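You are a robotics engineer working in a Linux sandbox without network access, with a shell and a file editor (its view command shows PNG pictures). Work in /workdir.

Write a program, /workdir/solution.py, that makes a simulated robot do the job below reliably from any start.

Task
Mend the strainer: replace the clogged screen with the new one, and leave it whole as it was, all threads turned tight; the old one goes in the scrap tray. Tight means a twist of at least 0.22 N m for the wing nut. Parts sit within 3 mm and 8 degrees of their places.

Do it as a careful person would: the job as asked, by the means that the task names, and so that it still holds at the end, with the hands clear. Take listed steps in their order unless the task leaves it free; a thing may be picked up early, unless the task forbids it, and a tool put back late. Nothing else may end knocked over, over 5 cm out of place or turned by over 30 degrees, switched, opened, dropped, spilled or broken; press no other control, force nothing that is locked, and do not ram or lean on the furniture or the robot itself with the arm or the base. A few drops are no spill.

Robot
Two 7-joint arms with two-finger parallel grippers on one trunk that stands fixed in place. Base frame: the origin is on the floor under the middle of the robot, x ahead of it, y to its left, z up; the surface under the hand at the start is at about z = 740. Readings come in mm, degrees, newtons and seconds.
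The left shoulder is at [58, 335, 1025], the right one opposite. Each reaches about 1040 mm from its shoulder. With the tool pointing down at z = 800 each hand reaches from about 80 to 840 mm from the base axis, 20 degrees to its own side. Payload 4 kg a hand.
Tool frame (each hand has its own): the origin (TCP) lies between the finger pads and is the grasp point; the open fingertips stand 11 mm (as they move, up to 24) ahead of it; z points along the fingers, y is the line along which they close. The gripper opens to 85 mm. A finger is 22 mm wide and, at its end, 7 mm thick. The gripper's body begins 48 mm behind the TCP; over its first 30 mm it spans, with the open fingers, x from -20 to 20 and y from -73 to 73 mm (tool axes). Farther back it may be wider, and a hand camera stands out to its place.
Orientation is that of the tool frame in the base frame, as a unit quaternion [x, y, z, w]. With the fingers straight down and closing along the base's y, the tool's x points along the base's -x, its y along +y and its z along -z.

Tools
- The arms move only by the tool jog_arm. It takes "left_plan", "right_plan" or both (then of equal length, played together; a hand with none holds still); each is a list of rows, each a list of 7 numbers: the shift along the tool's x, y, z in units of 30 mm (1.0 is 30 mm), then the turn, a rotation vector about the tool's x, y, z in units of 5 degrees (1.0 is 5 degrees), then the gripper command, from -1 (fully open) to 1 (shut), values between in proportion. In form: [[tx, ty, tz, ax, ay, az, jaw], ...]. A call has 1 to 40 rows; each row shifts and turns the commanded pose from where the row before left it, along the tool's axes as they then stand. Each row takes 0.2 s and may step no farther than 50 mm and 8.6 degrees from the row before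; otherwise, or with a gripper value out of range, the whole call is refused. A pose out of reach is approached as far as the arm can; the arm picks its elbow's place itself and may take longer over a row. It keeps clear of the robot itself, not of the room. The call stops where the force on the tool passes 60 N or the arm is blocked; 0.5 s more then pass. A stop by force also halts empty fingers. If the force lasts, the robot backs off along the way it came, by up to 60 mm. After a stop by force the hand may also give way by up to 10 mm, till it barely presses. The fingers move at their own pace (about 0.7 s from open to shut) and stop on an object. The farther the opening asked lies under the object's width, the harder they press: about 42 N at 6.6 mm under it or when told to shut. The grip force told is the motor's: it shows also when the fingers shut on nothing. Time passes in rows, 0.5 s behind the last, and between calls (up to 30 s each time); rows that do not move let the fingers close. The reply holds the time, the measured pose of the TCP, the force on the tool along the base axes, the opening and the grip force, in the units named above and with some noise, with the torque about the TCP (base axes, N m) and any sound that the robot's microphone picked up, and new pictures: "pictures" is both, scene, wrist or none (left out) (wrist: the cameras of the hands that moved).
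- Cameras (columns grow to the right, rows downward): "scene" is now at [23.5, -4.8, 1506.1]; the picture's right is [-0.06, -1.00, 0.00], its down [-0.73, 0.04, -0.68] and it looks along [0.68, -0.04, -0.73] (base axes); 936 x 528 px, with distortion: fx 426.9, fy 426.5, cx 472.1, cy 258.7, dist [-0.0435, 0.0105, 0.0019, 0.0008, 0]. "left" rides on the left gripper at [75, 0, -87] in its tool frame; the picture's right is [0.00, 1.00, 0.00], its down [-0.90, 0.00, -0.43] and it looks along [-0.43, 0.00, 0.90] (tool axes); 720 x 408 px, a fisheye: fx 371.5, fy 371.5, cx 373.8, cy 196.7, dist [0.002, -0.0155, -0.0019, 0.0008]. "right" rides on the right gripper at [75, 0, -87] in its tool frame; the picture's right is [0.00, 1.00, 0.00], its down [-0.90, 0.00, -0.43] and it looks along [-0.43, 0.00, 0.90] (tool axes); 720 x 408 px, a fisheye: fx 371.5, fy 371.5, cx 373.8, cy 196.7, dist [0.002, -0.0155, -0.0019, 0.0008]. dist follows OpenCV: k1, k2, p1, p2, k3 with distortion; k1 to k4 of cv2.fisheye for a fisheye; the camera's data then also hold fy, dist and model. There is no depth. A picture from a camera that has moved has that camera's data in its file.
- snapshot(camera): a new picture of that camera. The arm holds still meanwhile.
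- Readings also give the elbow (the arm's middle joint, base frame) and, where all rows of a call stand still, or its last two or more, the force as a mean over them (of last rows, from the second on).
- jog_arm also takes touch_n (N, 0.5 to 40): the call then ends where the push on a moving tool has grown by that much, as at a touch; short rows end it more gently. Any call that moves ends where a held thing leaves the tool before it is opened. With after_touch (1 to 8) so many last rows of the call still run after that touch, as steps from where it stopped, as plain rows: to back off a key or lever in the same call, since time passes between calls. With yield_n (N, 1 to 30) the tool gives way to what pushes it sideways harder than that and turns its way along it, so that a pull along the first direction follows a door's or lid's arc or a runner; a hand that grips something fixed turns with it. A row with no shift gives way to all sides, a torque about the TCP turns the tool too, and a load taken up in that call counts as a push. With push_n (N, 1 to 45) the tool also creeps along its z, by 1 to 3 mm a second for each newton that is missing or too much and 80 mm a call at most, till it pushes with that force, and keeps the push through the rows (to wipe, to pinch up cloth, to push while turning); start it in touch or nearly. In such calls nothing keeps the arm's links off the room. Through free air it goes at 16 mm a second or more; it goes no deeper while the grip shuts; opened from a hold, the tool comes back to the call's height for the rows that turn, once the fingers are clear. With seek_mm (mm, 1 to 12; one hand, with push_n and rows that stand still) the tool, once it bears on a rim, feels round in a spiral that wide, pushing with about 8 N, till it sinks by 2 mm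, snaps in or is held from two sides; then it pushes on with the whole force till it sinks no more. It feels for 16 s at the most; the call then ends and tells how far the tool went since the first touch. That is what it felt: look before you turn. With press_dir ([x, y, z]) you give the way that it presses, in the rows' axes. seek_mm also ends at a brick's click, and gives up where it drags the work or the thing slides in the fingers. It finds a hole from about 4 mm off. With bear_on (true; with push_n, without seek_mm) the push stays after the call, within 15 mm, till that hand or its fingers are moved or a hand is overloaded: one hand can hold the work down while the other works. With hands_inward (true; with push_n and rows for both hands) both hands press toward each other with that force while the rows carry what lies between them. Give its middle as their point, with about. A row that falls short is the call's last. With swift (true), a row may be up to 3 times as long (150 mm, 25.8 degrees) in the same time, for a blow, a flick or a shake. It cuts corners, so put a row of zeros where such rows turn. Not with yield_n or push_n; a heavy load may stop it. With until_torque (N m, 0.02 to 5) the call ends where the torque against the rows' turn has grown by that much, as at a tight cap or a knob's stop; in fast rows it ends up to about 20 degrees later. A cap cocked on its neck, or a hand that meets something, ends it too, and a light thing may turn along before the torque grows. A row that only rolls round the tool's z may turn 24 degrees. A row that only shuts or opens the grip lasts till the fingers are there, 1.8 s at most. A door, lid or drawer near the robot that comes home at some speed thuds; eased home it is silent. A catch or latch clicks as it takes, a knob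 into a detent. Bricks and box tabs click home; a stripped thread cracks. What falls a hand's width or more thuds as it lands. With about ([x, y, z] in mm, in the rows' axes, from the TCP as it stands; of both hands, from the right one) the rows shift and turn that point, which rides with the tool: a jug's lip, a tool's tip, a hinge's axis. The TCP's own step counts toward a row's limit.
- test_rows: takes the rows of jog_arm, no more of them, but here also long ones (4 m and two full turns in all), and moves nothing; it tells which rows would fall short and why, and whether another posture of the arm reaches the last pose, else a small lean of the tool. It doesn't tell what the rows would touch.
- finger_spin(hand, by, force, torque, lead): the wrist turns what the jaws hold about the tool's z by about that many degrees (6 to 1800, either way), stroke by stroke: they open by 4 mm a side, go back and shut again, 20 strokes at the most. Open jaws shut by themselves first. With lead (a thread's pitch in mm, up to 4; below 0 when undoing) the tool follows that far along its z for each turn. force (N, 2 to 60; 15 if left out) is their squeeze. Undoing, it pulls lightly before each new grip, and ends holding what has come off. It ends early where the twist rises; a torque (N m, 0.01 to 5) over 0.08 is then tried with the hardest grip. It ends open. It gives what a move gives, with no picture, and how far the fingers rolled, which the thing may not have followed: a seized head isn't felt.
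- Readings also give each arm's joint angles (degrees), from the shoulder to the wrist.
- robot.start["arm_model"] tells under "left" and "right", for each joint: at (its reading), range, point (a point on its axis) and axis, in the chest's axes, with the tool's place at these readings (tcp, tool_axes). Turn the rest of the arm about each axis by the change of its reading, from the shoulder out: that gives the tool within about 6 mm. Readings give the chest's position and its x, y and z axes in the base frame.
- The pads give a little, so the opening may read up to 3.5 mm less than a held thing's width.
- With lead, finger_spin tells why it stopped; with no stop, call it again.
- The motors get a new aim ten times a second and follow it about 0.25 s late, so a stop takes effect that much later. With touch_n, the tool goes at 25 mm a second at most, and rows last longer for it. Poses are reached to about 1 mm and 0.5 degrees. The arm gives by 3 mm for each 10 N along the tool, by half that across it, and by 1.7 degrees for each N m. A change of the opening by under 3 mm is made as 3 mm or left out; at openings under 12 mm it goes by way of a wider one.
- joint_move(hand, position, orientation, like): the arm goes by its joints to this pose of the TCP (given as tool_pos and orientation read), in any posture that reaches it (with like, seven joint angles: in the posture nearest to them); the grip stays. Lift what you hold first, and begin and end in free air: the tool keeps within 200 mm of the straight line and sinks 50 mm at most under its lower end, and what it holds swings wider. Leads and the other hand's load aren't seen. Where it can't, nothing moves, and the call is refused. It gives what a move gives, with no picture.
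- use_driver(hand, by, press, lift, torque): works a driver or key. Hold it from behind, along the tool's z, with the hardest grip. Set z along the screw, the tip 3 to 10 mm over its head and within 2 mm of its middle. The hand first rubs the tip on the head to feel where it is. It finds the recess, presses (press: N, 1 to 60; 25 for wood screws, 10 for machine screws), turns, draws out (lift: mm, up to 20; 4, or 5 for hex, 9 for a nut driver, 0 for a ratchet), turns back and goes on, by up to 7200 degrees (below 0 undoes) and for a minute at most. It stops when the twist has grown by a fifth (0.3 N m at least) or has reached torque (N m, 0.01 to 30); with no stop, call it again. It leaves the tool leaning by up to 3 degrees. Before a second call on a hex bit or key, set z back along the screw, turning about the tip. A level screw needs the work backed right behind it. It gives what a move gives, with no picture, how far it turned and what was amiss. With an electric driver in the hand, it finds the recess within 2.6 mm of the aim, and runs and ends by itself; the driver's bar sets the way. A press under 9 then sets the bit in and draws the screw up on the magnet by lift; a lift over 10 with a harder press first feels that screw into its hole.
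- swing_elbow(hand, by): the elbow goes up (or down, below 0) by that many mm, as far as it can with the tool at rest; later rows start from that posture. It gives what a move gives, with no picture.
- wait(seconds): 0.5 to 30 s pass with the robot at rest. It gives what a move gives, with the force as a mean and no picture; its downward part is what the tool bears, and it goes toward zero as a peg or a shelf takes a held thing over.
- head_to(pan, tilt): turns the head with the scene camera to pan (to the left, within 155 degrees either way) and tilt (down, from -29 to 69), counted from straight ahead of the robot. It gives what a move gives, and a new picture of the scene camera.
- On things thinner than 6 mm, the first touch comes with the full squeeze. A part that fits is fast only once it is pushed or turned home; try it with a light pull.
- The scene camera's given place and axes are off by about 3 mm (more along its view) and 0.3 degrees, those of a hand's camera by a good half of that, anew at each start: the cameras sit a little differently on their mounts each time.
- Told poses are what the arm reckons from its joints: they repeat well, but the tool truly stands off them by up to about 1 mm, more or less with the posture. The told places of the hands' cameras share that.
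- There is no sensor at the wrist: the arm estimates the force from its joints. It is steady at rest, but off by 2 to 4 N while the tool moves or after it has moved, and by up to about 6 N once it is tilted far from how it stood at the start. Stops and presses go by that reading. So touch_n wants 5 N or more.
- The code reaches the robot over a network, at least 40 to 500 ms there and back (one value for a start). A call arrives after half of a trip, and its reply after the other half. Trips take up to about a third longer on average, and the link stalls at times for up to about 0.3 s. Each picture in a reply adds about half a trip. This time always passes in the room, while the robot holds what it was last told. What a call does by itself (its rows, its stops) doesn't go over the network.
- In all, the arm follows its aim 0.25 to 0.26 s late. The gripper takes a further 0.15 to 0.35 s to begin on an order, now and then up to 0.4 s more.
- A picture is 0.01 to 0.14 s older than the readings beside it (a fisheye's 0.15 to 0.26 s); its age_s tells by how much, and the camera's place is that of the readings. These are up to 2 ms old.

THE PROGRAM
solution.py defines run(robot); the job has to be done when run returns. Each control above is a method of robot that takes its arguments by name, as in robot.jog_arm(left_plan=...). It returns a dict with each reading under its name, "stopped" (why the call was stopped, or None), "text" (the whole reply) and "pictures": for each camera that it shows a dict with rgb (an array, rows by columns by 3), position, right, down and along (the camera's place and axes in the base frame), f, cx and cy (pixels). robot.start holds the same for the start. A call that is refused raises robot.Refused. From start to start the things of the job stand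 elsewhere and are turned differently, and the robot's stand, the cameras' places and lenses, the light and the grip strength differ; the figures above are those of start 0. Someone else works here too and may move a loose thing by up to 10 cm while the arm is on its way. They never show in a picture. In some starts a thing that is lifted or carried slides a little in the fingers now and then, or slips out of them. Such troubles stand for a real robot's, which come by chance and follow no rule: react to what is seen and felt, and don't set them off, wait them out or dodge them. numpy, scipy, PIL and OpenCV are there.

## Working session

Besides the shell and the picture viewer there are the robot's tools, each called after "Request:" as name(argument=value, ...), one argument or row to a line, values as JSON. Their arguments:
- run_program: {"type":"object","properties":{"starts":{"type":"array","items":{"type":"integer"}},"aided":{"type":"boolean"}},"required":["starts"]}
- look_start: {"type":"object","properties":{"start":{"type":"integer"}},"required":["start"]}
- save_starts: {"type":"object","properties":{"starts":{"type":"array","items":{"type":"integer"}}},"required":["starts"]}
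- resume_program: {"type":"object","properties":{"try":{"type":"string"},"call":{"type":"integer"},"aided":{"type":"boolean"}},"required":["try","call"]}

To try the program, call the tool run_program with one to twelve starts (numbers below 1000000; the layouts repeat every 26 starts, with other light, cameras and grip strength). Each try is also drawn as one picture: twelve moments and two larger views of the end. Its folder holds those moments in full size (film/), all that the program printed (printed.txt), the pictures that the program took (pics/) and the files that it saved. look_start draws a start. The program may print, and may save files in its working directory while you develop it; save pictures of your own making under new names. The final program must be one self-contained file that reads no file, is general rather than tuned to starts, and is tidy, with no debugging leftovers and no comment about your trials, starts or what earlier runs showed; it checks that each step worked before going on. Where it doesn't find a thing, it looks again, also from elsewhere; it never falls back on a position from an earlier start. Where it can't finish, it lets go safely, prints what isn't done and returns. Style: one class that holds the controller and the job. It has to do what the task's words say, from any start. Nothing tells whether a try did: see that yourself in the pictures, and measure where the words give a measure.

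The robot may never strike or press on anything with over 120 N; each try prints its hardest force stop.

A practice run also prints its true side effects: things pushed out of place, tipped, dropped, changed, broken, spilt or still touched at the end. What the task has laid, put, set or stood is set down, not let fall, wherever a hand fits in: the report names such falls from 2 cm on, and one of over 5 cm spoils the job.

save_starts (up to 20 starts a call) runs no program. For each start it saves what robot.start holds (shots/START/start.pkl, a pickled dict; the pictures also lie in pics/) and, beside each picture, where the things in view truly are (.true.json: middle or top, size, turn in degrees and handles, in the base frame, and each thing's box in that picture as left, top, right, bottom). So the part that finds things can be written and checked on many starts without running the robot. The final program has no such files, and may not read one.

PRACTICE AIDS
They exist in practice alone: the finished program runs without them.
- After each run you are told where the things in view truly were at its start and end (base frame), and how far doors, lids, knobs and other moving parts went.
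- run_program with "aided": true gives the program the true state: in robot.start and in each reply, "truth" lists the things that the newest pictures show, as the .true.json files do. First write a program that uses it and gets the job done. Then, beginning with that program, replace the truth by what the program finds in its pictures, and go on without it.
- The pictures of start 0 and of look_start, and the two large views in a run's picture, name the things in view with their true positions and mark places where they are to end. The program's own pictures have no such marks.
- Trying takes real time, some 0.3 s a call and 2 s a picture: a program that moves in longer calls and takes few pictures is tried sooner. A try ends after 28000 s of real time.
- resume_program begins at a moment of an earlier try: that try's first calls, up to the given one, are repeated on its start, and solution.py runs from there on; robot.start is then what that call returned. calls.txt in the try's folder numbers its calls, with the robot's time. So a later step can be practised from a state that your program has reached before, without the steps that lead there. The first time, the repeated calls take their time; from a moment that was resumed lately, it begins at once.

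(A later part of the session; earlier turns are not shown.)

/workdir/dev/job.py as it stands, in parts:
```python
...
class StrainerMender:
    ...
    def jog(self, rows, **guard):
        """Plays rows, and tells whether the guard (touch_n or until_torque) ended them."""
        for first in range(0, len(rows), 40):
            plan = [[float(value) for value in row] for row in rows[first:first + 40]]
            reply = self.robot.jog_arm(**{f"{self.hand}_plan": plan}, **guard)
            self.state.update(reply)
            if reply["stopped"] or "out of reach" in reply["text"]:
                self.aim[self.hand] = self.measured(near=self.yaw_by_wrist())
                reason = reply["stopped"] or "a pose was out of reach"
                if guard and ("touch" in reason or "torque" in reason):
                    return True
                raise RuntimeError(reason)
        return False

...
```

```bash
        seen = fit(pic, kind, part.foot, part.axes, shifts(7, 0.7, across) + shifts(1, 1, closing) + shifts(6, 2, ray)
                   + spins(6, 2, closing) + spins(6 * (kind in ("nut", "housing")), 2, part.axes[:, 2]))
        if seen.score < LIKELY - 0.1:
            raise RuntimeError(f"the {name} is not seen in the fingers")
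        self.note_held(name, seen)

    def placing_pose(self, goal, square):
        """The pose that stands the held part upright on a goal; if square, also turned as the goal is."""
        pose, part = self.measured(), self.held_part()
        change = Rotation.align_vectors([UP], [part.axes[:, 2]])[0].as_matrix()
        if square:
            change = turn(nearest(heading(goal.axes[:, 0]) - heading(part.axes[:, 0]), 0, 180) * UP) @ change
        return as_pose(goal.foot - change @ (part.foot - pose[:3]), change @ orientation(pose), pose[3])

    def put(self, goal, yaw):
        """Carries the held part to a goal, lowers it till it rests there, lets go and looks at it."""
        name = self.held[0]
        kind, grip = kind_of(name), GRIPS[kind_of(name)]
        seated = goal.foot[2] > TABLE + 20
        pose = np.r_[self.aim[self.hand][:3], yaw, self.aim[self.hand][4:]]
        pose[:3] = goal.foot - orientation(pose) @ self.held[1].foot
        self.travel(self.hover(kind, pose) if kind != "nut" or not seated else raised(pose, grip.lead + 8))
        for nudge in ((0, 0), (0, 0), (1.5, 0), (-1.5, 0), (0, 1.5), (0, -1.5)):
            pic = self.look()
            self.measure_held(pic)
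            goal = self.refined(pic, name, goal) if seated else goal
            pose = self.placing_pose(goal, kind == "housing") + np.r_[nudge, 0, 0, 0, 0]
            hover = np.r_[pose[:2], self.aim[self.hand][2], pose[3:]]
            self.settle(hover)
            if self.lower(kind, pose, grip.lead if seated else 8):
                break
            self.jog(self.rows_to(hover, 5) + self.still())
        else:
            raise RuntimeError(f"the {name} does not go down to its place")
        self.parts[name] = self.held_part()._replace(foot=np.r_[self.held_part().foot[:2], goal.foot[2]])
        self.parts[name] = self.parts[name]._replace(axes=turn(heading(self.parts[name].axes[:, 0]) * UP))
        self.jog(self.rows_gripping(grip.open))
        self.held = None
        self.jog(self.rows_to(raised(self.aim[self.hand], 30), 10) + self.still())
        if not self.sight(self.look(), name, 4, 8 * (kind in ("nut", "housing"))) and kind != "old screen":
            raise RuntimeError(f"the {name} is not seen where it was set down")

    def refined(self, pic, name, goal):
        """The ring's seat is the screen's neck, which has some play."""
        if name == "ring" and self.sight(pic, "new screen", 4):
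            return goal._replace(foot=np.r_[self.parts["new screen"].foot[:2], goal.foot[2]])
        return goal

    def lower(self, kind, pose, lead):
        """Lowers the held part by touch, and tells whether it got down to the pose."""
        touch = 8 if kind == "housing" else 5
        stages = [lead] + [48] * (lead > 48)
        touched = any(self.settle(raised(pose, above), 5, touch_n=touch) for above in stages)
        if not touched:
            self.jog(self.rows_to(raised(pose, -0.5 if kind == "ring" else -6), 2) + self.still(), touch_n=touch)
        return self.measured()[2] < pose[2] + 3

    def move(self, name, goal=None):
        """Takes a part to a goal, or to a free spot."""
        for attempt in range(5):
            try:
                place = goal() if goal else self.free_spot(name)
                self.put(place, self.pick(name, place))
                return
            except RuntimeError as trouble:
                print(f"{name}: {trouble}")
                self.let_go()
        raise RuntimeError(f"the {name} could not be moved")

    def let_go(self):
        """Leaves the hand empty and clear, setting down what it still holds."""
        if self.held:
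            name = self.held[0]
            try:
                self.check_held()
                self.put(self.free_spot(name), self.aim[self.hand][3])
                return
            except RuntimeError:
                self.held = None
        self.jog(self.rows_gripping(max(self.opening[self.hand], 60)))

    # The wing nuts

    def stud_pose(self, name, yaw, foot=None):
        """The grip on a nut that is on its stud, with the lean that this stud needs."""
        seat = self.seats[name].foot
        tilt = self.leaned(np.r_[seat, yaw, 0, 0], seat[2] + 60)[4:]
        return grip_pose("nut", seat if foot is None else foot, yaw, tilt)

    def unscrew(self, name):
        """Turns a nut up by half turns till a light pull lifts it, and lays it on the table."""
        self.use(self.nut_hands[name])
        home = WING_YAW[self.hand]
        grip = GRIPS["nut"]
        self.jog(self.rows_gripping(grip.open))
        self.travel(raised(self.stud_pose(name, home + WING_LAG), 32))
        self.settle(self.stud_pose(name, home + WING_LAG), 5, touch_n=8)
        for _ in range(24):
            nut = self.sight(self.look(), name, 2, 48)
            if not nut:
                raise RuntimeError(f"the {name} is not seen on its stud")
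            self.seats[name] = self.seats[name]._replace(foot=np.r_[nut.foot[:2], self.seats[name].foot[2]])
            wings = nearest(heading(nut.axes[:, 0]), home, 180)
            pose = self.stud_pose(name, wings + WING_LAG, nut.foot)
            self.settle(pose)
            self.jog(self.rows_gripping(grip.shut) + self.rows_rolling(home + 180 + WING_LAG) + self.still())
            before, stroke_end = self.measured(), self.aim[self.hand]
            rise = min(PITCH * (home + 180 - wings) / 360, self.seats[name].foot[2] + THREAD_LENGTH - nut.foot[2])
            self.parts[name] = Sighting(nut.foot + rise * UP, turn(home * UP), nut.score)
            self.note_held(name, self.parts[name])
            self.jog(self.rows_to(raised(stroke_end, 4)) + self.still())
            if self.measured()[2] - before[2] > 2.2:
                self.lift("nut")
                self.put(self.free_spot(name), self.aim[self.hand][3] - 180)
                return
            self.held = None
            self.jog(self.rows_to(stroke_end) + self.still() + self.rows_gripping(grip.open)
                     + self.rows_rolling(home + WING_LAG) + self.still())
        raise RuntimeError(f"the {name} does not come off")

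    def read_nut(self, name):
        """Sees how high a nut is on its stud and how its wings stand."""
        nut = self.parts[name]
        seen = fit(self.look(), "nut", np.r_[self.seats[name].foot[:2], nut.foot[2]], nut.axes,
                   shifts(3, 0.75, UP) + spins(90, 5, UP) + level(0, 1))
        if seen.score < LIKELY - 0.1:
            raise RuntimeError(f"the {name} is not seen on its stud")
        self.parts[name] = seen
        return seen

    def tighten(self, name):
        """Turns a nut down by half turns till it is seated and its wings push back."""
        self.use(self.nut_hands[name])
        home = WING_YAW[self.hand]
        grip = GRIPS["nut"]
        self.jog(self.rows_gripping(grip.open))
        pose = self.stud_pose(name, home - WING_LAG, self.parts[name].foot)
        self.travel(at_least(pose, self.seats[name].foot[2] + 58))
        self.settle(pose, 5, touch_n=8)
        nut = self.read_nut(name)
        for _ in range(24):
            wings = nearest(heading(nut.axes[:, 0]), home + 160, 180)
            left = nut.foot[2] - self.seats[name].foot[2]
            self.jog(self.rows_rolling(wings - WING_LAG))
            self.settle(self.stud_pose(name, wings - WING_LAG, nut.foot))
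            self.jog(self.rows_gripping(grip.shut) + self.rows_to(raised(self.aim[self.hand], -1.2 * (left > 2)))
                     + self.rows_rolling(wings - WING_LAG - 8))
            stopped = self.jog(self.rows_rolling(home - WING_LAG, 22.5 if left > 2.5 else 8), until_torque=TIGHT_TORQUE)
            stop_yaw = self.measured()[3]
            self.jog(self.rows_gripping(grip.open) + self.rows_rolling(home - WING_LAG) + self.still())
            nut = self.read_nut(name)
            lag = nearest(heading(nut.axes[:, 0]) - stop_yaw, 20, 180)
            if stopped and lag > 22 and nut.foot[2] < self.seats[name].foot[2] + 2:
                return
        raise RuntimeError(f"the {name} does not turn tight")

    # The job

    def prepare(self):
        for hand in ("right", "left"):
            self.hand = hand
            self.calibrate()
            self.park()
        self.state.update(self.robot.head_to(pan=3, tilt=52))
        self.find_strainer()
        self.search("tray")
        self.search("new screen")

    def tray_spot(self):
        return self.parts["tray"]._replace(foot=self.parts["tray"].foot + 4 * UP)

    def nut_seat(self, name):
        return self.seats[name]._replace(foot=self.seats[name].foot + THREAD_LENGTH * UP)

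    def mend(self):
        steps = [
            ("find the parts", self.prepare),
            ("take off the left nut", lambda: self.unscrew("left nut")),
            ("take off the right nut", lambda: self.unscrew("right nut")),
            ("take off the housing", lambda: self.move("housing")),
            ("take off the ring", lambda: self.move("ring")),
            ("put the old screen in the tray", lambda: self.move("old screen", self.tray_spot)),
            ("fit the new screen", lambda: self.move("new screen", lambda: self.seats["new screen"])),
            ("fit the ring", lambda: self.move("ring", lambda: self.seats["ring"])),
            ("fit the housing", lambda: self.move("housing", lambda: self.seats["housing"])),
            ("start the left nut", lambda: self.move("left nut", lambda: self.nut_seat("left nut"))),
            ("tighten the left nut", lambda: self.tighten("left nut")),
            ("start the right nut", lambda: self.move("right nut", lambda: self.nut_seat("right nut"))),
            ("tighten the right nut", lambda: self.tighten("right nut")),
            ("check the left nut", lambda: self.tighten("left nut")),
        ]
        for index, (_, step) in enumerate(steps):
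            try:
                step()
            except (RuntimeError, self.robot.Refused) as trouble:
                print(f"Stopped: {trouble}. Not done: {'; '.join(words for words, _ in steps[index:])}.")
                self.let_go()
                break
        self.park()


def run(robot):
    StrainerMender(robot).mend()
E
cat > dev/wrap.py <<'E'


# ---- development wrapper (logging only) ----
import sys as _sys, pickle as _pickle, time as _time, traceback as _tb, os as _os
np.set_printoptions(precision=1, suppress=True, linewidth=220)
_TR = {'t': [], 'n': 0, 'time': 0}
_TN = {'nut': 'wing nut', 'ring': 'ring', 'new screen': 'new screen', 'old screen': 'clogged', 'housing': 'housing', 'tray': 'tray'}
def _truth(kind, foot):
    c = [t for t in _TR['t'] if (_TN[kind] in t['name'] or kind == 'ring' and 'gasket' in t['name']) and 'centre' in t]
    if not c: return ''
    t = min(c, key=lambda t: np.linalg.norm(np.array(t['centre'][:2]) - foot[:2]))
    return f"T={t['centre']} z{t.get('foot_top_z')} yaw {t['yaw']} tilt {t['tilt']}"
class _Robot:
    def __init__(s, r): s.r = r; s.start = r.start; s.Refused = r.Refused; s.calls = 0
    def __getattr__(s, n):
        f = getattr(s.r, n)
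        def call(**k):
            r = f(**k); s.calls += 1
            if r.get('pictures'): _TR['t'] = r.get('truth', [])
            if 'time' in r: _TR['time'] = r['time']
            if n == 'jog_arm':
                h = 'left' if 'left_plan' in k else 'right'; m = _TR['m']
                ax = Rotation.from_quat(r[h + '_orientation']).as_matrix(); p = as_pose(r[h + '_tool_pos'], ax, m.aim[h][3])
                ex = [l[:150] for l in r['text'].split('\n') if not l.startswith(('left_', 'right_', 'time', 'chest', 'head pan')) and 'joints allow' not in l and 'changed by as much' not in l]
                fr = _sys._getframe(2); who = fr.f_code.co_name + '<' + fr.f_back.f_code.co_name
                print(f"  #{s.calls} {r['time']} {who} {h[0]}{len(k[h + '_plan'])} {p} d={(p - m.aim[h])[:4]} F={r[h + '_wrist_force']} Tz={r[h + '_wrist_torque'][2]} w={r[h + '_grip_width']} g={r[h + '_gripper_force']} J={[int(v) for v in r[h + '_joint angles']]}", ex or '')
            return r
        return call
def _logged(f):
    def g(pic, kind, foot, axes, ways, fine=True):
        s = f(pic, kind, foot, axes, ways, fine); who = _sys._getframe(1).f_code.co_name
        if who not in ('scan', '<genexpr>'):
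            print(f"FIT {who}<{_sys._getframe(2).f_code.co_name} pic{pic.get('n')} {kind} {s.score:.2f} foot={s.foot} d={s.foot - foot} hd={heading(s.axes[:, 0]):.1f} tilt={np.degrees(s.axes[:2, 2])} {_truth(kind, s.foot)}")
            _TR['fits'].append((who, pic.get('n'), {k: pic[k] for k in ('position', 'right', 'down', 'along', 'f', 'fy', 'cx', 'cy', 'dist', 'model')}, kind, foot, axes, tuple(s), _TR['t']))
        return s
    return g
fit = _logged(fit)
def _scanlog(f):
    def g(pic, kind, *a):
        r = f(pic, kind, *a); print('SCAN pic', pic.get('n'), kind, *[f"{s.score:.2f}@{s.foot.round()}" for s in r[:4]]); return r
    return g
scan = _scanlog(scan)
class _Dev(StrainerMender):
    pass
def _hook(n):
    f = getattr(StrainerMender, n)
    def g(s, *a, **k):
        if n not in ('look', 'overview'): print(f"== {_TR['time']} {n}", *[x for x in a if isinstance(x, str)])
        try: r = f(s, *a, **k)
        except RuntimeError as e: print('!!', n, e); raise
        if n in ('look', 'overview'):
            _TR['n'] += 1; r['n'] = _TR['n']; _os.makedirs('mine', exist_ok=True); cv2.imwrite(f"mine/{r['n']}.jpg", r['rgb'][..., ::-1], [cv2.IMWRITE_JPEG_QUALITY, 97, cv2.IMWRITE_JPEG_SAMPLING_FACTOR, 0x111111])
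        if n in ('choose_grip', 'free_spot'): print('   ->', r if n == 'choose_grip' else r.foot)
        if n == 'calibrate': print('   ->', s.mount[s.hand][0])
        if n in ('move', 'unscrew', 'tighten', 'prepare'):
            _pickle.dump({k: ({a: tuple(b) if isinstance(b, Sighting) else b for a, b in v.items()} if isinstance(v, dict) else tuple(v) if isinstance(v, Sighting) else v) for k, v in vars(s).items() if k not in ('robot', 'state')}, open(f'state_{s.robot.calls}.pkl', 'wb'))
        return r
    setattr(_Dev, n, g)
for _n in 'look overview calibrate prepare search choose_grip free_spot pick put move unscrew tighten let_go stand_up'.split():
    if hasattr(StrainerMender, _n): _hook(_n)
def run(robot):
    out = _sys.stdout; _sys.stdout = open('log.txt', 'w', buffering=1); _TR['fits'] = []
    m = _TR['m'] = _Dev(_Robot(robot))
    try: (globals().get('_test') or _Dev.mend)(m)
    except Exception: _tb.print_exc(file=_sys.stdout)
    _pickle.dump(_TR['fits'], open('fits.pkl', 'wb')); _sys.stdout = out
    L = open('log.txt').read().split('\n')
    print('\n'.join([l[:160] for l in L if l.startswith(('Stopped', '!!', 'Traceback')) or 'Error' in l][:8]))
E
cat > dev/mk.sh <<'E'
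#!/bin/bash
# mk.sh dev [extra] | mk.sh final
cd /workdir
if [ "$1" = final ]; then cat dev/vis.py dev/job.py > solution.py; else cat dev/vis.py dev/job.py dev/wrap.py $2 > solution.py; fi
python3 -m py_compile solution.py && wc -l solution.py
E
chmod +x dev/mk.sh; dev/mk.sh dev; grep -h -i "stopped\|touch\|torque against" runs/012_start2/printed.txt runs/011_start2/printed.txt | cut -c1-330 | grep -o "\] [a-z].*$" | sed 's/.*J=//' | cut -c1-200 | sort | uniq -c | sort -rn | head -5; grep -ho "'name': '[a-z ]*'\|T [a-z ]* \[" runs/01[01]_start2/printed.txt | sort | uniq -c; python3 -c "import scipy,cv2,numpy;print(scipy.__version__,cv2.__version__,numpy.__version__)"
```

```text
961 solution.py
      1 [43, 55, 52, 49, -40, 88, -96] stopped in row 17 (left hand): the force on the tool changed by as much as was asked; the 
      1 [42, 54, 47, 50, -36, 86, -79] stopped in row 2 (left hand): the torque grew by the amount asked; the commanded pose is n
      1 [27, 49, 10, 60, -28, 66, 79] stopped in row 27 (left hand): the force on the tool changed by as much as was asked; the 
      1 [27, 48, 11, 57, -29, 70, 78] stopped in row 6 (left hand): the force on the tool changed by as much as was asked; the c
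      1 [10, 69, -69, 46, 62, 90, 81] stopped in row 18 (right hand): the force on the tool changed by as much as was asked; the
      4 T clogged screen [
      1 T leaflet [
      5 T new screen [
      1 T scrap tray [
     10 T screen gasket [
      7 T strainer housing [
      2 T wing nut [
1.16.1 4.12.0 2.3.5
```

```bash
cd /workdir; sed -i 's/if guard and ("touch" in reason or "torque" in reason):/if guard and "asked" in reason:/' dev/job.py; dev/mk.sh dev
```

```text
961 solution.py
```

Request:
run_program(
  starts=[18],
  aided=true,
)

```text
start 18: the program ran to its end; ended at 820 s after 461 calls; force stops 0; side effects: none; picture: runs/017_start18/film.png
truly, at the start (base frame, mm): new screen middle [600.0, -6.0, 783.0], turned -61.0 degrees; strainer housing middle [680.0, -60.0, 847.0], turned -90.0 degrees; wing nut middle [680.0, 2.0, 914.0], turned -90.0 degrees; wing nut middle [680.0, -122.0, 914.0], turned -90.0 degrees; scrap tray top [730.0, -320.0, 744.0], turned -90.0 degrees
truly, at the end (base frame, mm): new screen middle [600.0, -6.0, 783.0], turned -61.0 degrees; screen gasket middle [530.0, -259.0, 744.0], turned -90.0 degrees; strainer housing middle [389.0, -22.0, 795.0], turned -90.0 degrees; wing nut middle [531.0, 97.0, 752.0], turned -91.0 degrees; wing nut middle [531.0, -132.0, 752.0], turned -91.0 degrees; clogged screen middle [680.0, -60.0, 835.0], turned -90.0 degrees; scrap tray top [730.0, -320.0, 744.0], turned -90.0 degrees
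!! pick the fingers did not get round the old screen
!! pick the fingers did not get round the old screen
!! pick the fingers did not get round the old screen
!! pick the fingers did not get round the old screen
!! pick the fingers did not get round the old screen
!! move the old screen could not be moved
Stopped: the old screen could not be moved. Not done: put the old screen in the tray; fit the new screen; fit the ring; fit the housing; start the left nut; tig
```

```bash
cd /workdir; L=runs/017_start18/log.txt; wc -l $L; head -75 $L | cut -c1-210
```

```text
526 runs/017_start18/log.txt
== 0 prepare
== 0 calibrate
  #1 1.4 calibrate<g r1 [ 415.8 -196.  1165.     0.    -0.     0. ] d=[0.  0.2 0.  0. ] F=[-0.1, 0.1, 0.0] Tz=0.0 w=85.1 g=0.0 J=[-6, 11, -34, 73, 6, 96, 152] 
  #2 3.3 travel<calibrate r6 [ 400.2 -300.   999.9    0.1  -15.1    0.2] d=[ 0.2  0.  -0.1  0.1] F=[-0.7, 1.3, 0.4] Tz=0.15 w=85.1 g=0.1 J=[-17, 21, -29, 94, 7, 82, 166] 
  #3 4.4 settle<travel r2 [ 399.8 -300.1  999.8    0.2  -15.1    0.1] d=[-0.2 -0.1 -0.2  0.2] F=[-0.9, 1.0, 0.7] Tz=0.09 w=85.1 g=0.1 J=[-17, 21, -29, 94, 7, 82, 166] 
   -> [ 74.5   0.8 -86.4]
  #5 7.8 travel<park r6 [ 298.8 -429.2 1081.4   -0.2    0.5   -0.3] d=[-1.2  0.8  1.4 -0.2] F=[0.3, 0.5, 0.6] Tz=0.06 w=85.1 g=0.1 J=[-109, 24, -115, 105, 22, 86, 169] 
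  #6 8.9 settle<travel r2 [ 299.9 -429.6 1079.9   -0.3   -0.2   -0.3] d=[-0.1  0.4 -0.1 -0.3] F=[-0.3, 0.1, 1.8] Tz=0.02 w=85.1 g=0.0 J=[-106, 25, -114, 105, 23, 86, 168] 
  #7 10.0 settle<travel r2 [ 300.1 -429.7 1079.9    0.3   -0.1    0.2] d=[ 0.1  0.3 -0.1  0.3] F=[1.7, 0.0, 1.4] Tz=0.03 w=85.1 g=0.0 J=[-105, 27, -114, 105, 24, 87, 167] 
== 10.0 calibrate
  #8 10.9 calibrate<g l1 [ 447.   105.9 1125.7   -0.1   -0.     0. ] d=[0. 0. 0. 0.] F=[1.0, 0.3, -1.5] Tz=0.02 w=85.1 g=0.1 J=[15, 20, -22, 68, 7, 92, 143] 
  #9 13.0 travel<calibrate l7 [ 399.6  300.3 1000.3   -0.1  -15.1   -0. ] d=[-0.4  0.3  0.3 -0.1] F=[0.1, -0.1, -0.8] Tz=0.12 w=85.1 g=0.0 J=[-9, 19, -18, 94, 3, 81, 170] 
  #10 14.1 settle<travel l2 [400.8 299.5 999.1   0.2 -15.1   0. ] d=[ 0.8 -0.5 -0.9  0.2] F=[1.0, -0.4, -1.4] Tz=0.05 w=85.1 g=0.1 J=[-9, 19, -18, 94, 3, 81, 170] 
  #11 15.2 settle<travel l2 [ 399.6  299.6 1000.3   -0.2  -14.9    0.1] d=[-0.4 -0.4  0.3 -0.2] F=[1.9, -0.3, -1.7] Tz=-0.06 w=85.1 g=0.0 J=[-9, 19, -18, 94, 3, 81, 170] 
  #12 16.4 settle<travel l2 [ 400.   300.9 1000.3    0.3  -15.1    0. ] d=[0.  0.9 0.3 0.3] F=[2.3, -0.1, -1.6] Tz=-0.09 w=85.1 g=0.1 J=[-9, 19, -18, 94, 3, 81, 170] 
   -> [ 76.2  -0.6 -86.5]
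  #14 19.9 travel<park l6 [ 299.2  430.5 1079.8   -0.2    0.3    0. ] d=[-0.8  0.5 -0.2 -0.2] F=[0.9, -1.1, 0.1] Tz=-0.05 w=85.1 g=0.0 J=[-110, 24, -114, 105, 22, 85, 171] 
  #15 21.0 settle<travel l2 [ 301.3  429.8 1079.8   -0.2   -0.2    0.1] d=[ 1.3 -0.2 -0.2 -0.2] F=[0.6, -2.2, -0.1] Tz=-0.09 w=85.1 g=0.0 J=[-107, 24, -113, 104, 22, 86, 170] 
  #16 22.1 settle<travel l2 [ 299.4  429.9 1079.7    0.3   -0.3   -0.3] d=[-0.6 -0.1 -0.3  0.3] F=[0.3, -1.0, 0.0] Tz=0.06 w=85.1 g=0.0 J=[-107, 25, -114, 105, 23, 86, 169] 
  #17 23.2 settle<travel l2 [ 300.4  429.7 1079.4   -0.2    0.3    0. ] d=[ 0.4 -0.3 -0.6 -0.2] F=[0.8, -1.0, -1.9] Tz=-0.08 w=85.1 g=0.1 J=[-105, 27, -115, 105, 24, 87, 166] 
  #19 25.8 travel<park l2 [ 300.4  430.4 1080.8    0.3   -0.1   -0.1] d=[0.4 0.4 0.8 0.3] F=[0.5, -1.2, -0.1] Tz=0.02 w=85.1 g=0.0 J=[-103, 28, -115, 104, 25, 88, 164] 
  #20 26.9 settle<travel l2 [ 299.   430.3 1079.7   -0.2   -0.1   -0.1] d=[-1.   0.3 -0.3 -0.2] F=[2.6, -1.5, -2.3] Tz=0.05 w=85.1 g=0.0 J=[-102, 29, -115, 105, 26, 89, 163] 
  #21 28.0 settle<travel l2 [ 300.2  429.4 1079.8   -0.2    0.3    0.5] d=[ 0.2 -0.6 -0.2 -0.2] F=[0.6, -0.1, -1.0] Tz=0.04 w=85.1 g=0.1 J=[-101, 31, -116, 105, 28, 89, 161] 
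  #22 29.1 settle<travel l2 [ 300.   430.2 1080.1    0.3   -0.1   -0.1] d=[0.  0.2 0.1 0.3] F=[1.0, -2.0, -0.7] Tz=0.16 w=85.1 g=0.1 J=[-99, 32, -116, 105, 28, 90, 159] 
SCAN pic 3 nut 0.67@[ 542. -297.  902.] 0.65@[685.   1. 902.] 0.63@[ 543. -213.  902.] 0.61@[ 686. -125.  902.]
FIT find_strainer<prepare pic3 housing 0.06 foot=[682.2 -59.6 792. ] d=[-3.   2.7  0. ] hd=90.3 tilt=[0. 0.] T=[680.0, -60.0, 847.0] z[792.0, 902.0] yaw -90.0 tilt 0
FIT find_strainer<prepare pic3 housing 0.26 foot=[ 594.8 -252.2  792. ] d=[8.4 1.5 0. ] hd=137.2 tilt=[0. 0.] T=[680.0, -60.0, 847.0] z[792.0, 902.0] yaw -90.0 tilt 0
FIT find_strainer<prepare pic3 housing 0.26 foot=[ 597.9 -257.8  792. ] d=[ 8.4 -8.4  0. ] hd=132.2 tilt=[0. 0.] T=[680.0, -60.0, 847.0] z[792.0, 902.0] yaw -90.0 tilt 0
  #24 32.5 travel<park l2 [ 300.1  430.1 1080.1   -0.2   -0.1   -0.1] d=[ 0.1  0.1  0.1 -0.2] F=[-0.3, -0.5, -0.8] Tz=0.0 w=85.1 g=0.0 J=[-98, 33, -116, 105, 29, 91, 158] 
  #25 33.6 settle<travel l2 [ 300.   430.1 1080.1    0.3   -0.1   -0.1] d=[0.  0.1 0.1 0.3] F=[-0.2, -1.7, -1.2] Tz=0.0 w=85.1 g=0.1 J=[-98, 33, -116, 105, 29, 91, 157] 
  #26 35.1 measure_nut<<genexpr> r1 [ 300.2 -430.3 1079.8    0.3   -0.1    0.2] d=[ 0.2 -0.3 -0.2  0.3] F=[0.3, -0.3, 0.6] Tz=0.07 w=54.4 g=0.1 J=[-105, 27, -114, 105, 24, 87, 167] 
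  #27 42.8 travel<measure_nut r35 [ 630.4 -294.3 1003.3 -270.2   -0.     0.2] d=[ 0.4 -0.3 -0.1 -0.2] F=[0.2, -0.5, 0.9] Tz=0.07 w=54.4 g=0.0 J=[-2, 39, -12, 59, 7, 82, -98] 
  #28 43.9 settle<travel r2 [ 629.3 -293.5 1003.8 -269.7   -0.     0. ] d=[-0.7  0.5  0.4  0.3] F=[-0.8, -1.4, 0.4] Tz=0.04 w=54.4 g=0.0 J=[-2, 38, -12, 59, 7, 82, -98] 
  #29 45.0 settle<travel r2 [ 630.6 -294.6 1002.7 -270.2   -0.     0. ] d=[ 0.6 -0.6 -0.7 -0.2] F=[-1.3, -1.7, -0.9] Tz=0.18 w=54.4 g=0.1 J=[-2, 39, -12, 59, 7, 82, -98] 
  #30 46.1 settle<travel r2 [ 629.4 -293.4 1004.1 -270.2   -0.     0. ] d=[-0.6  0.6  0.7 -0.2] F=[-0.1, -1.1, -1.1] Tz=0.08 w=54.4 g=0.0 J=[-2, 38, -12, 59, 7, 82, -98] 
FIT sight<measure_nut pic4 nut 0.22 foot=[ 648.6 -323.7  902. ] d=[ 18.6 -29.7   0. ] hd=64.8 tilt=[0. 0.] T=[680.0, -122.0, 914.0] z[902.0, 926.0] yaw -90.0 tilt 0
  #32 49.6 travel<park r11 [ 300.6 -431.2 1079.1 -269.7    0.1   -0.2] d=[ 0.6 -1.2 -0.9  0.3] F=[-0.6, -0.4, -0.5] Tz=0.15 w=54.4 g=0.1 J=[-28, -6, -4, 106, 0, 79, -65] 
  #33 50.7 settle<travel r2 [ 300.3 -430.3 1079.  -270.2   -0.     0.2] d=[ 0.3 -0.3 -1.  -0.2] F=[-1.2, 0.0, 0.5] Tz=0.11 w=54.4 g=0.1 J=[-28, -6, -4, 106, 0, 80, -66] 
  #34 51.8 settle<travel r2 [ 300.2 -430.2 1080.1 -270.2   -0.     0.2] d=[ 0.2 -0.2  0.1 -0.2] F=[-0.8, -1.1, 1.0] Tz=0.01 w=54.4 g=0.1 J=[-28, -6, -4, 106, 0, 80, -66] 
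  #35 55.3 travel<views l13 [ 519.3   48.7 1038.8   -0.2    0.2    0.2] d=[-0.7 -1.3 -1.2 -0.2] F=[0.7, -1.5, -0.3] Tz=0.15 w=85.1 g=0.1 J=[5, 43, -59, 62, 36, 91, 124] 
  #36 56.4 settle<travel l2 [ 520.1   50.3 1040.5   -0.2    0.2    0.2] d=[ 0.1  0.3  0.5 -0.2] F=[0.8, -0.9, -0.3] Tz=0.17 w=85.1 g=0.0 J=[5, 43, -59, 61, 36, 92, 124] 
  #37 57.5 settle<travel l2 [ 520.2   50.4 1040.3    0.3   -0.2   -0.3] d=[0.2 0.4 0.3 0.3] F=[0.8, -1.9, -1.4] Tz=-0.05 w=85.1 g=0.0 J=[5, 43, -59, 61, 36, 92, 124] 
  #38 58.6 settle<travel l2 [ 519.6   49.6 1039.7   -0.2   -0.2    0.2] d=[-0.4 -0.4 -0.3 -0.2] F=[0.4, -1.3, 1.2] Tz=-0.01 w=85.1 g=0.1 J=[5, 43, -59, 61, 36, 92, 125] 
SCAN pic 5 nut 0.68@[680.   1. 902.] 0.47@[ 587. -130.  902.] 0.42@[ 576. -177.  902.] 0.41@[ 637. -143.  902.]
  #40 62.5 travel<views l6 [ 589.8  220.1 1040.4    0.1   10.1   -0. ] d=[-0.2  0.1  0.4  0.1] F=[-0.6, 0.0, -2.0] Tz=0.03 w=85.1 g=0.0 J=[-19, 38, -63, 74, 40, 79, 139] 
  #41 63.6 settle<travel l2 [ 590.   220.1 1039.4    0.1   10.1   -0. ] d=[ 0.   0.1 -0.6  0.1] F=[0.5, -1.7, -0.2] Tz=0.07 w=85.1 g=0.1 J=[-19, 38, -63, 74, 40, 79, 139] 
  #42 64.7 settle<travel l2 [ 590.   220.6 1040.3    0.1   10.1   -0. ] d=[0.  0.6 0.3 0.1] F=[0.6, -2.4, -2.0] Tz=0.08 w=85.1 g=0.1 J=[-19, 38, -63, 74, 40, 79, 139] 
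  #43 65.8 settle<travel l2 [ 589.7  219.2 1039.6    0.1   10.1   -0. ] d=[-0.3 -0.8 -0.4  0.1] F=[0.7, -1.9, -1.5] Tz=0.07 w=85.1 g=0.2 J=[-19, 38, -63, 74, 40, 79, 139] 
SCAN pic 6 nut 0.69@[679.   1. 902.] 0.62@[ 681. -125.  902.] 0.56@[ 670. -130.  902.] 0.54@[606. -53. 902.]
FIT find_strainer<prepare pic6 housing 0.12 foot=[677.7 -60.5 792. ] d=[-2.6  1.7  0. ] hd=90.9 tilt=[0. 0.] T=[680.0, -60.0, 847.0] z[792.0, 902.0] yaw -90.0 tilt 0
FIT find_strainer<prepare pic6 housing 0.11 foot=[670.8 -60.4 792. ] d=[-2.8 -1.4  0. ] hd=84.5 tilt=[0. 0.] T=[680.0, -60.0, 847.0] z[792.0, 902.0] yaw -90.0 tilt 0
  #45 71.0 travel<park l11 [ 300.4  431.2 1081.1   -0.5   -0.     0. ] d=[ 0.4  1.2  1.1 -0.5] F=[1.1, -1.2, 0.3] Tz=0.13 w=85.1 g=0.1 J=[-96, 35, -117, 104, 30, 93, 156] 
  #46 72.1 settle<travel l2 [ 300.7  429.9 1080.     0.    -0.1    0.1] d=[ 0.7 -0.1  0.   0. ] F=[0.7, -1.6, -0.5] Tz=0.06 w=85.1 g=0.0 J=[-96, 35, -117, 105, 30, 92, 155] 
  #47 73.2 settle<travel l2 [ 299.9  430.1 1080.1    0.    -0.1    0.1] d=[-0.1  0.1  0.1  0. ] F=[1.1, -1.9, -0.3] Tz=0.01 w=85.1 g=0.0 J=[-96, 35, -117, 105, 30, 92, 155] 
  #48 74.1 measure_nut<<genexpr> r1 [ 299.8 -429.6 1080.5 -270.2   -0.     0.2] d=[-0.2  0.4  0.5 -0.2] F=[-0.2, -0.6, 1.4] Tz=0.0 w=54.4 g=0.1 J=[-28, -6, -4, 106, 0, 80, -66] 
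  #49 77.9 travel<measure_nut r14 [ 680.9 -124.2 1005.3 -269.8   -0.    -0.2] d=[-0.4  0.9  1.9  0.2] F=[1.1, 0.3, 1.6] Tz=0.07 w=54.4 g=0.1 J=[15, 55, -14, 26, 12, 98, -111] 
  #50 79.0 settle<travel r2 [ 680.8 -125.3 1002.6 -269.8   -0.    -0.2] d=[-0.5 -0.2 -0.8  0.2] F=[-0.8, -1.7, 1.6] Tz=0.01 w=54.4 g=0.1 J=[14, 55, -14, 27, 12, 97, -111] 
  #51 80.1 settle<travel r2 [ 680.8 -125.1 1003.7 -270.3    0.    -0.2] d=[-0.5  0.   0.3 -0.3] F=[-0.7, -1.3, 0.1] Tz=-0.01 w=54.4 g=0.0 J=[15, 55, -14, 27, 12, 98, -112] 
  #52 81.2 settle<travel r2 [ 681.8 -125.4 1003.6 -269.8    0.     0.3] d=[ 0.5 -0.3  0.2  0.2] F=[-2.2, 0.1, 1.3] Tz=0.3 w=54.4 g=0.0 J=[15, 56, -14, 25, 12, 99, -111] 
FIT sight<measure_nut pic7 nut 0.71 foot=[ 680.1 -122.6  902. ] d=[-1.3  2.5  0. ] hd=90.1 tilt=[0. 0.] T=[680.0, -122.0, 914.0] z[902.0, 926.0] yaw -90.0 tilt 0
  #54 82.7 measure_nut<<genexpr> r1 [ 681.8 -125.4 1003.7 -269.8    0.     0.3] d=[ 0.5 -0.3  0.3  0.2] F=[-2.2, 0.0, 1.3] Tz=0.28 w=54.4 g=0.2 J=[15, 56, -14, 25, 12, 99, -111] 
  #55 84.0 travel<measure_nut r2 [ 679.9 -121.9  965.8 -269.8   -0.1   -0.1] d=[-0.2  0.7 -0.6  0.2] F=[-1.0, -0.8, 2.4] Tz=0.14 w=54.4 g=0.0 J=[13, 54, -16, 35, 13, 90, -113] 
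  #56 85.1 settle<travel r2 [ 680.1 -123.1  966.2 -270.3    0.    -0.2] d=[ 0.  -0.5 -0.2 -0.3] F=[-0.9, -2.2, 1.9] Tz=0.08 w=54.4 g=0.0 J=[13, 54, -16, 35, 13, 90, -113] 
  #57 86.2 settle<travel r2 [ 680.2 -122.2  966.4 -269.8   -0.1    0.4] d=[0.1 0.4 0.  0.2] F=[-0.3, -1.1, 1.1] Tz=0.02 w=54.4 g=0.0 J=[14, 55, -16, 34, 13, 92, -113] 
  #58 87.3 settle<travel r2 [ 680.1 -123.3  966.8 -269.8   -0.1   -0.1] d=[ 0.  -0.7  0.4  0.2] F=[-1.1, 1.2, 2.1] Tz=0.03 w=54.4 g=0.0 J=[13, 54, -16, 35, 13, 90, -113] 
FIT sight<measure_nut pic8 nut 0.68 foot=[ 680.  -122.4  902. ] d=[-0.1  0.2  0. ] hd=90.2 tilt=[0. 0.] T=[680.0, -122.0, 914.0] z[902.0, 926.0] yaw -90.0 tilt 0
  #60 91.3 travel<park r14 [ 298.4 -428.9 1077.7 -270.2    0.2   -0.2] d=[-1.6  1.1 -2.3 -0.2] F=[-0.2, -0.4, 1.6] Tz=0.11 w=54.4 g=0.1 J=[-29, -6, -5, 107, -1, 79, -65] 
  #61 92.4 settle<travel r2 [ 300.5 -430.4 1080.5 -270.2    0.2   -0.1] d=[ 0.5 -0.4  0.5 -0.2] F=[-1.0, -0.8, -0.1] Tz=-0.01 w=54.4 g=0.1 J=[-29, -6, -5, 106, 0, 80, -65] 
  #62 93.5 settle<travel r2 [ 300.4 -429.1 1079.9 -269.9   -0.2    0.1] d=[ 0.4  0.9 -0.1  0.1] F=[-1.8, -0.8, 1.5] Tz=0.12 w=54.4 g=0.1 J=[-29, -6, -6, 106, 0, 80, -66] 
  #63 94.6 settle<travel r2 [ 299.1 -430.3 1080.  -269.9   -0.2    0.1] d=[-0.9 -0.3  0.   0.1] F=[-0.5, 0.0, 1.7] Tz=0.03 w=54.4 g=0.0 J=[-29, -6, -5, 106, 0, 80, -66] 
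  #64 96.2 measure_nut<<genexpr> l1 [ 299.9  430.4 1079.6    0.1   -0.1   -0.5] d=[-0.1  0.4 -0.4  0.1] F=[0.6, -0.4, -0.1] Tz=-0.04 w=54.4 g=0.0 J=[-96, 35, -117, 105, 30, 92, 155] 
  #65 100.3 travel<measure_nut l16 [ 679.6    1.5 1003.1   90.    -2.8   -5.6] d=[ 0.2  0.8 -0.3  0. ] F=[0.4, -2.3, -0.2] Tz=0.04 w=54.4 g=0.1 J=[23, 61, -36, 17, 33, 97, 56] 
  #66 101.3 settle<travel l2 [ 679.6    0.7 1002.1   90.    -2.8   -5.6] d=[ 0.2 -0.  -1.3  0. ] F=[0.5, -1.0, -0.2] Tz=0.01 w=54.4 g=0.0 J=[23, 61, -36, 17, 33, 98, 56] 
  #67 102.5 settle<travel l2 [ 679.8    0.7 1004.1   90.    -2.9   -5.7] d=[ 0.4 -0.   0.7  0. ] F=[0.7, -0.6, -1.2] Tz=-0.11 w=54.4 g=0.0 J=[23, 61, -36, 16, 33, 98, 56] 
  #68 103.6 settle<travel l2 [ 679.5    1.1 1003.1   90.    -2.8   -5.6] d=[ 0.1  0.4 -0.3  0. ] F=[-0.2, -1.7, 0.4] Tz=-0.01 w=54.4 g=0.1 J=[23, 61, -36, 17, 33, 98, 56] 
```

```bash
cd /workdir; L=runs/017_start18/log.txt; n=$(grep -n "move housing" $L | head -1 | cut -d: -f1); tail -n +$n $L | grep -v "^  #" | head -42 | cut -c1-200; n=$(grep -n "move old screen" $L | head -1 | cut -d: -f1); tail -n +$n $L | head -22 | cut -c1-260
```

```text
== 628.3 move housing
== 628.3 free_spot housing
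   -> [390.  -20.7 740. ]
== 628.3 pick housing
== 628.3 choose_grip housing
   -> ['right', (-20, 0), np.float64(-89.96722627243366), np.float64(-89.96722627243366)]
FIT sight<pick pic47 housing 0.63 foot=[679.3 -59.1 792. ] d=[-0.6  1.5  0. ] hd=90.2 tilt=[0. 0.] T=[680.0, -60.0, 847.0] z[792.0, 903.0] yaw -90.0 tilt 0
FIT sight<pick pic48 housing 0.44 foot=[679.8 -60.  792. ] d=[ 0.5 -0.8  0. ] hd=90.2 tilt=[0. 0.] T=[680.0, -60.0, 847.0] z[792.0, 903.0] yaw -90.0 tilt 0
== 659.7 put
FIT measure_held<put pic49 housing 0.43 foot=[389.5 -19.1 863.1] d=[ 0.2  1.8 -0.8] hd=89.6 tilt=[ 0.2 -1. ] T=[390.0, -21.0, 919.0] z[864.0, 975.0] yaw -91.0 tilt 0
FIT sight<put pic50 housing 0.57 foot=[388.9 -21.7 740. ] d=[-0.2 -0.2  0. ] hd=89.9 tilt=[0. 0.] T=[389.0, -22.0, 795.0] z[740.0, 850.0] yaw -90.0 tilt 0
== 685.6 move ring
== 685.6 free_spot ring
   -> [ 530.  -260.7  740. ]
== 685.6 pick ring
== 685.6 choose_grip ring
   -> ['right', (0, 0), np.float64(-44.96722627243366), np.float64(-44.96722627243366)]
FIT sight<pick pic51 ring 0.80 foot=[678.9 -59.7 867. ] d=[-1.   0.9  0. ] hd=90.0 tilt=[0. 0.] T=[680.0, -60.0, 871.0] z[867.0, 876.0] yaw -90.0 tilt 0
FIT sight<pick pic52 ring 0.77 foot=[679.  -59.7 867. ] d=[0.1 0.  0. ] hd=90.0 tilt=[0. 0.] T=[680.0, -60.0, 871.0] z[867.0, 876.0] yaw -90.0 tilt 0
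== 709.1 put
FIT measure_held<put pic53 ring 0.69 foot=[ 531.8 -262.2  857.9] d=[ 1.6 -1.7 -3.6] hd=90.5 tilt=[-1.8  2. ] T=[531.0, -261.0, 866.0] z[861.0, 870.0] yaw -90.0 tilt 0
FIT sight<put pic54 ring 0.80 foot=[ 528.8 -258.8  740. ] d=[-1.3  1.3  0. ] hd=90.3 tilt=[0. 0.] T=[530.0, -259.0, 744.0] z[740.0, 749.0] yaw -90.0 tilt 0
== 731.6 move old screen
== 731.6 pick old screen
== 731.6 choose_grip old screen
   -> ['right', (-10, 0), np.float64(-104.96722627243366), np.float64(-104.59168)]
FIT sight<pick pic55 old screen 0.49 foot=[679.6 -59.2 792. ] d=[-0.3  1.4  0. ] hd=90.0 tilt=[0. 0.] T=[680.0, -60.0, 835.0] z[792.0, 879.0] yaw -90.0 tilt 0
FIT sight<pick pic56 old screen 0.38 foot=[680.  -59.1 792. ] d=[0.4 0.1 0. ] hd=90.0 tilt=[0. 0.] T=[680.0, -60.0, 835.0] z[792.0, 879.0] yaw -90.0 tilt 0
!! pick the fingers did not get round the old screen
old screen: the fingers did not get round the old screen
== 747.7 let_go
== 748.9 pick old screen
== 748.9 choose_grip old screen
   -> ['right', (-10, 0), np.float64(-104.96722627243366), np.float64(-104.59168)]
FIT sight<pick pic57 old screen 0.49 foot=[679.8 -59.4 792. ] d=[ 0.1 -0.2  0. ] hd=90.0 tilt=[0. 0.] T=[680.0, -60.0, 835.0] z[792.0, 879.0] yaw -90.0 tilt 0
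FIT sight<pick pic58 old screen 0.37 foot=[679.9 -58.9 792. ] d=[0.2 0.5 0. ] hd=90.0 tilt=[0. 0.] T=[680.0, -60.0, 835.0] z[792.0, 879.0] yaw -90.0 tilt 0
!! pick the fingers did not get round the old screen
old screen: the fingers did not get round the old screen
== 764.6 let_go
== 765.9 pick old screen
== 765.9 choose_grip old screen
   -> ['right', (-10, 0), np.float64(-104.96722627243366), np.float64(-104.59168)]
== 731.6 move old screen
== 731.6 pick old screen
== 731.6 choose_grip old screen
   -> ['right', (-10, 0), np.float64(-104.96722627243366), np.float64(-104.59168)]
  #398 733.4 pick<g r1 [ 529.4 -260.2  797.3  -44.9   -3.1    0.2] d=[-0.5  0.  -0.5 -0.3] F=[-0.9, -1.5, 3.0] Tz=0.12 w=60.8 g=0.1 J=[-22, 53, -51, 96, 45, 55, 90] 
  #399 737.9 travel<pick r19 [ 679.3  -61.5  932.  -104.7  -10.    -0.1] d=[-0.2  0.6  0.   0.3] F=[0.5, -0.2, 1.9] Tz=-0.03 w=60.5 g=0.0 J=[7, 56, -38, 45, 24, 78, 42] 
  #400 739.0 settle<travel r2 [ 680.   -62.8  932.2 -105.2  -10.1    0. ] d=[ 0.5 -0.7  0.2 -0.2] F=[-0.4, -0.5, 2.6] Tz=-0.07 w=60.8 g=0.0 J=[7, 56, -38, 45, 24, 77, 42] 
  #401 740.3 settle<travel r2 [ 679.2  -61.9  931.3 -105.2  -10.    -0. ] d=[-0.3  0.2 -0.7 -0.2] F=[-0.4, -1.1, 3.0] Tz=-0.01 w=60.8 g=0.0 J=[7, 56, -38, 45, 24, 77, 42] 
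  #402 741.4 settle<travel r2 [ 679.7  -62.   932.4 -104.8  -10.1   -0. ] d=[0.2 0.1 0.4 0.2] F=[1.5, -0.7, 2.1] Tz=0.1 w=60.5 g=0.1 J=[7, 56, -38, 45, 24, 78, 42] 
FIT sight<pick pic55 old screen 0.49 foot=[679.6 -59.2 792. ] d=[-0.3  1.4  0. ] hd=90.0 tilt=[0. 0.] T=[680.0, -60.0, 835.0] z[792.0, 879.0] yaw -90.0 tilt 0
  #404 742.9 settle<pick r2 [ 679.2  -60.8  931.9 -104.8  -10.1   -0. ] d=[-0.  -0.1 -0.1  0.2] F=[0.1, -1.3, 2.3] Tz=0.0 w=60.8 g=0.0 J=[7, 56, -38, 45, 24, 77, 42] 
  #405 746.6 settle<pick r15 [ 679.3  -61.5  862.7 -105.1   -9.8    0.1] d=[ 0.1 -0.8  0.1 -0.1] F=[0.0, 0.3, 2.8] Tz=-0.03 w=60.5 g=0.1 J=[6, 60, -38, 52, 27, 68, 40] 
  #406 747.7 settle<pick r2 [ 679.3  -60.6  862.6 -105.    -9.7    0.2] d=[ 0.1  0.1 -0.  -0. ] F=[0.0, -0.3, 2.0] Tz=-0.03 w=60.8 g=0.1 J=[6, 60, -38, 52, 27, 68, 40] 
FIT sight<pick pic56 old screen 0.38 foot=[680.  -59.1 792. ] d=[0.4 0.1 0. ] hd=90.0 tilt=[0. 0.] T=[680.0, -60.0, 835.0] z[792.0, 879.0] yaw -90.0 tilt 0
!! pick the fingers did not get round the old screen
old screen: the fingers did not get round the old screen
== 747.7 let_go
  #408 748.9 let_go<g r1 [ 679.3  -60.6  862.6 -105.    -9.7    0.2] d=[ 0.1  0.1 -0.  -0. ] F=[0.0, -0.2, 2.0] Tz=-0.02 w=60.5 g=0.1 J=[6, 60, -38, 52, 27, 68, 40] 
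== 748.9 pick old screen
== 748.9 choose_grip old screen
   -> ['right', (-10, 0), np.float64(-104.96722627243366), np.float64(-104.59168)]
  #409 749.9 pick<g r1 [ 679.3  -60.6  862.6 -105.    -9.7    0.2] d=[ 0.1  0.1 -0.  -0. ] F=[-0.1, -0.3, 2.0] Tz=-0.03 w=60.8 g=0.1 J=[6, 60, -38, 52, 27, 68, 40] 
```

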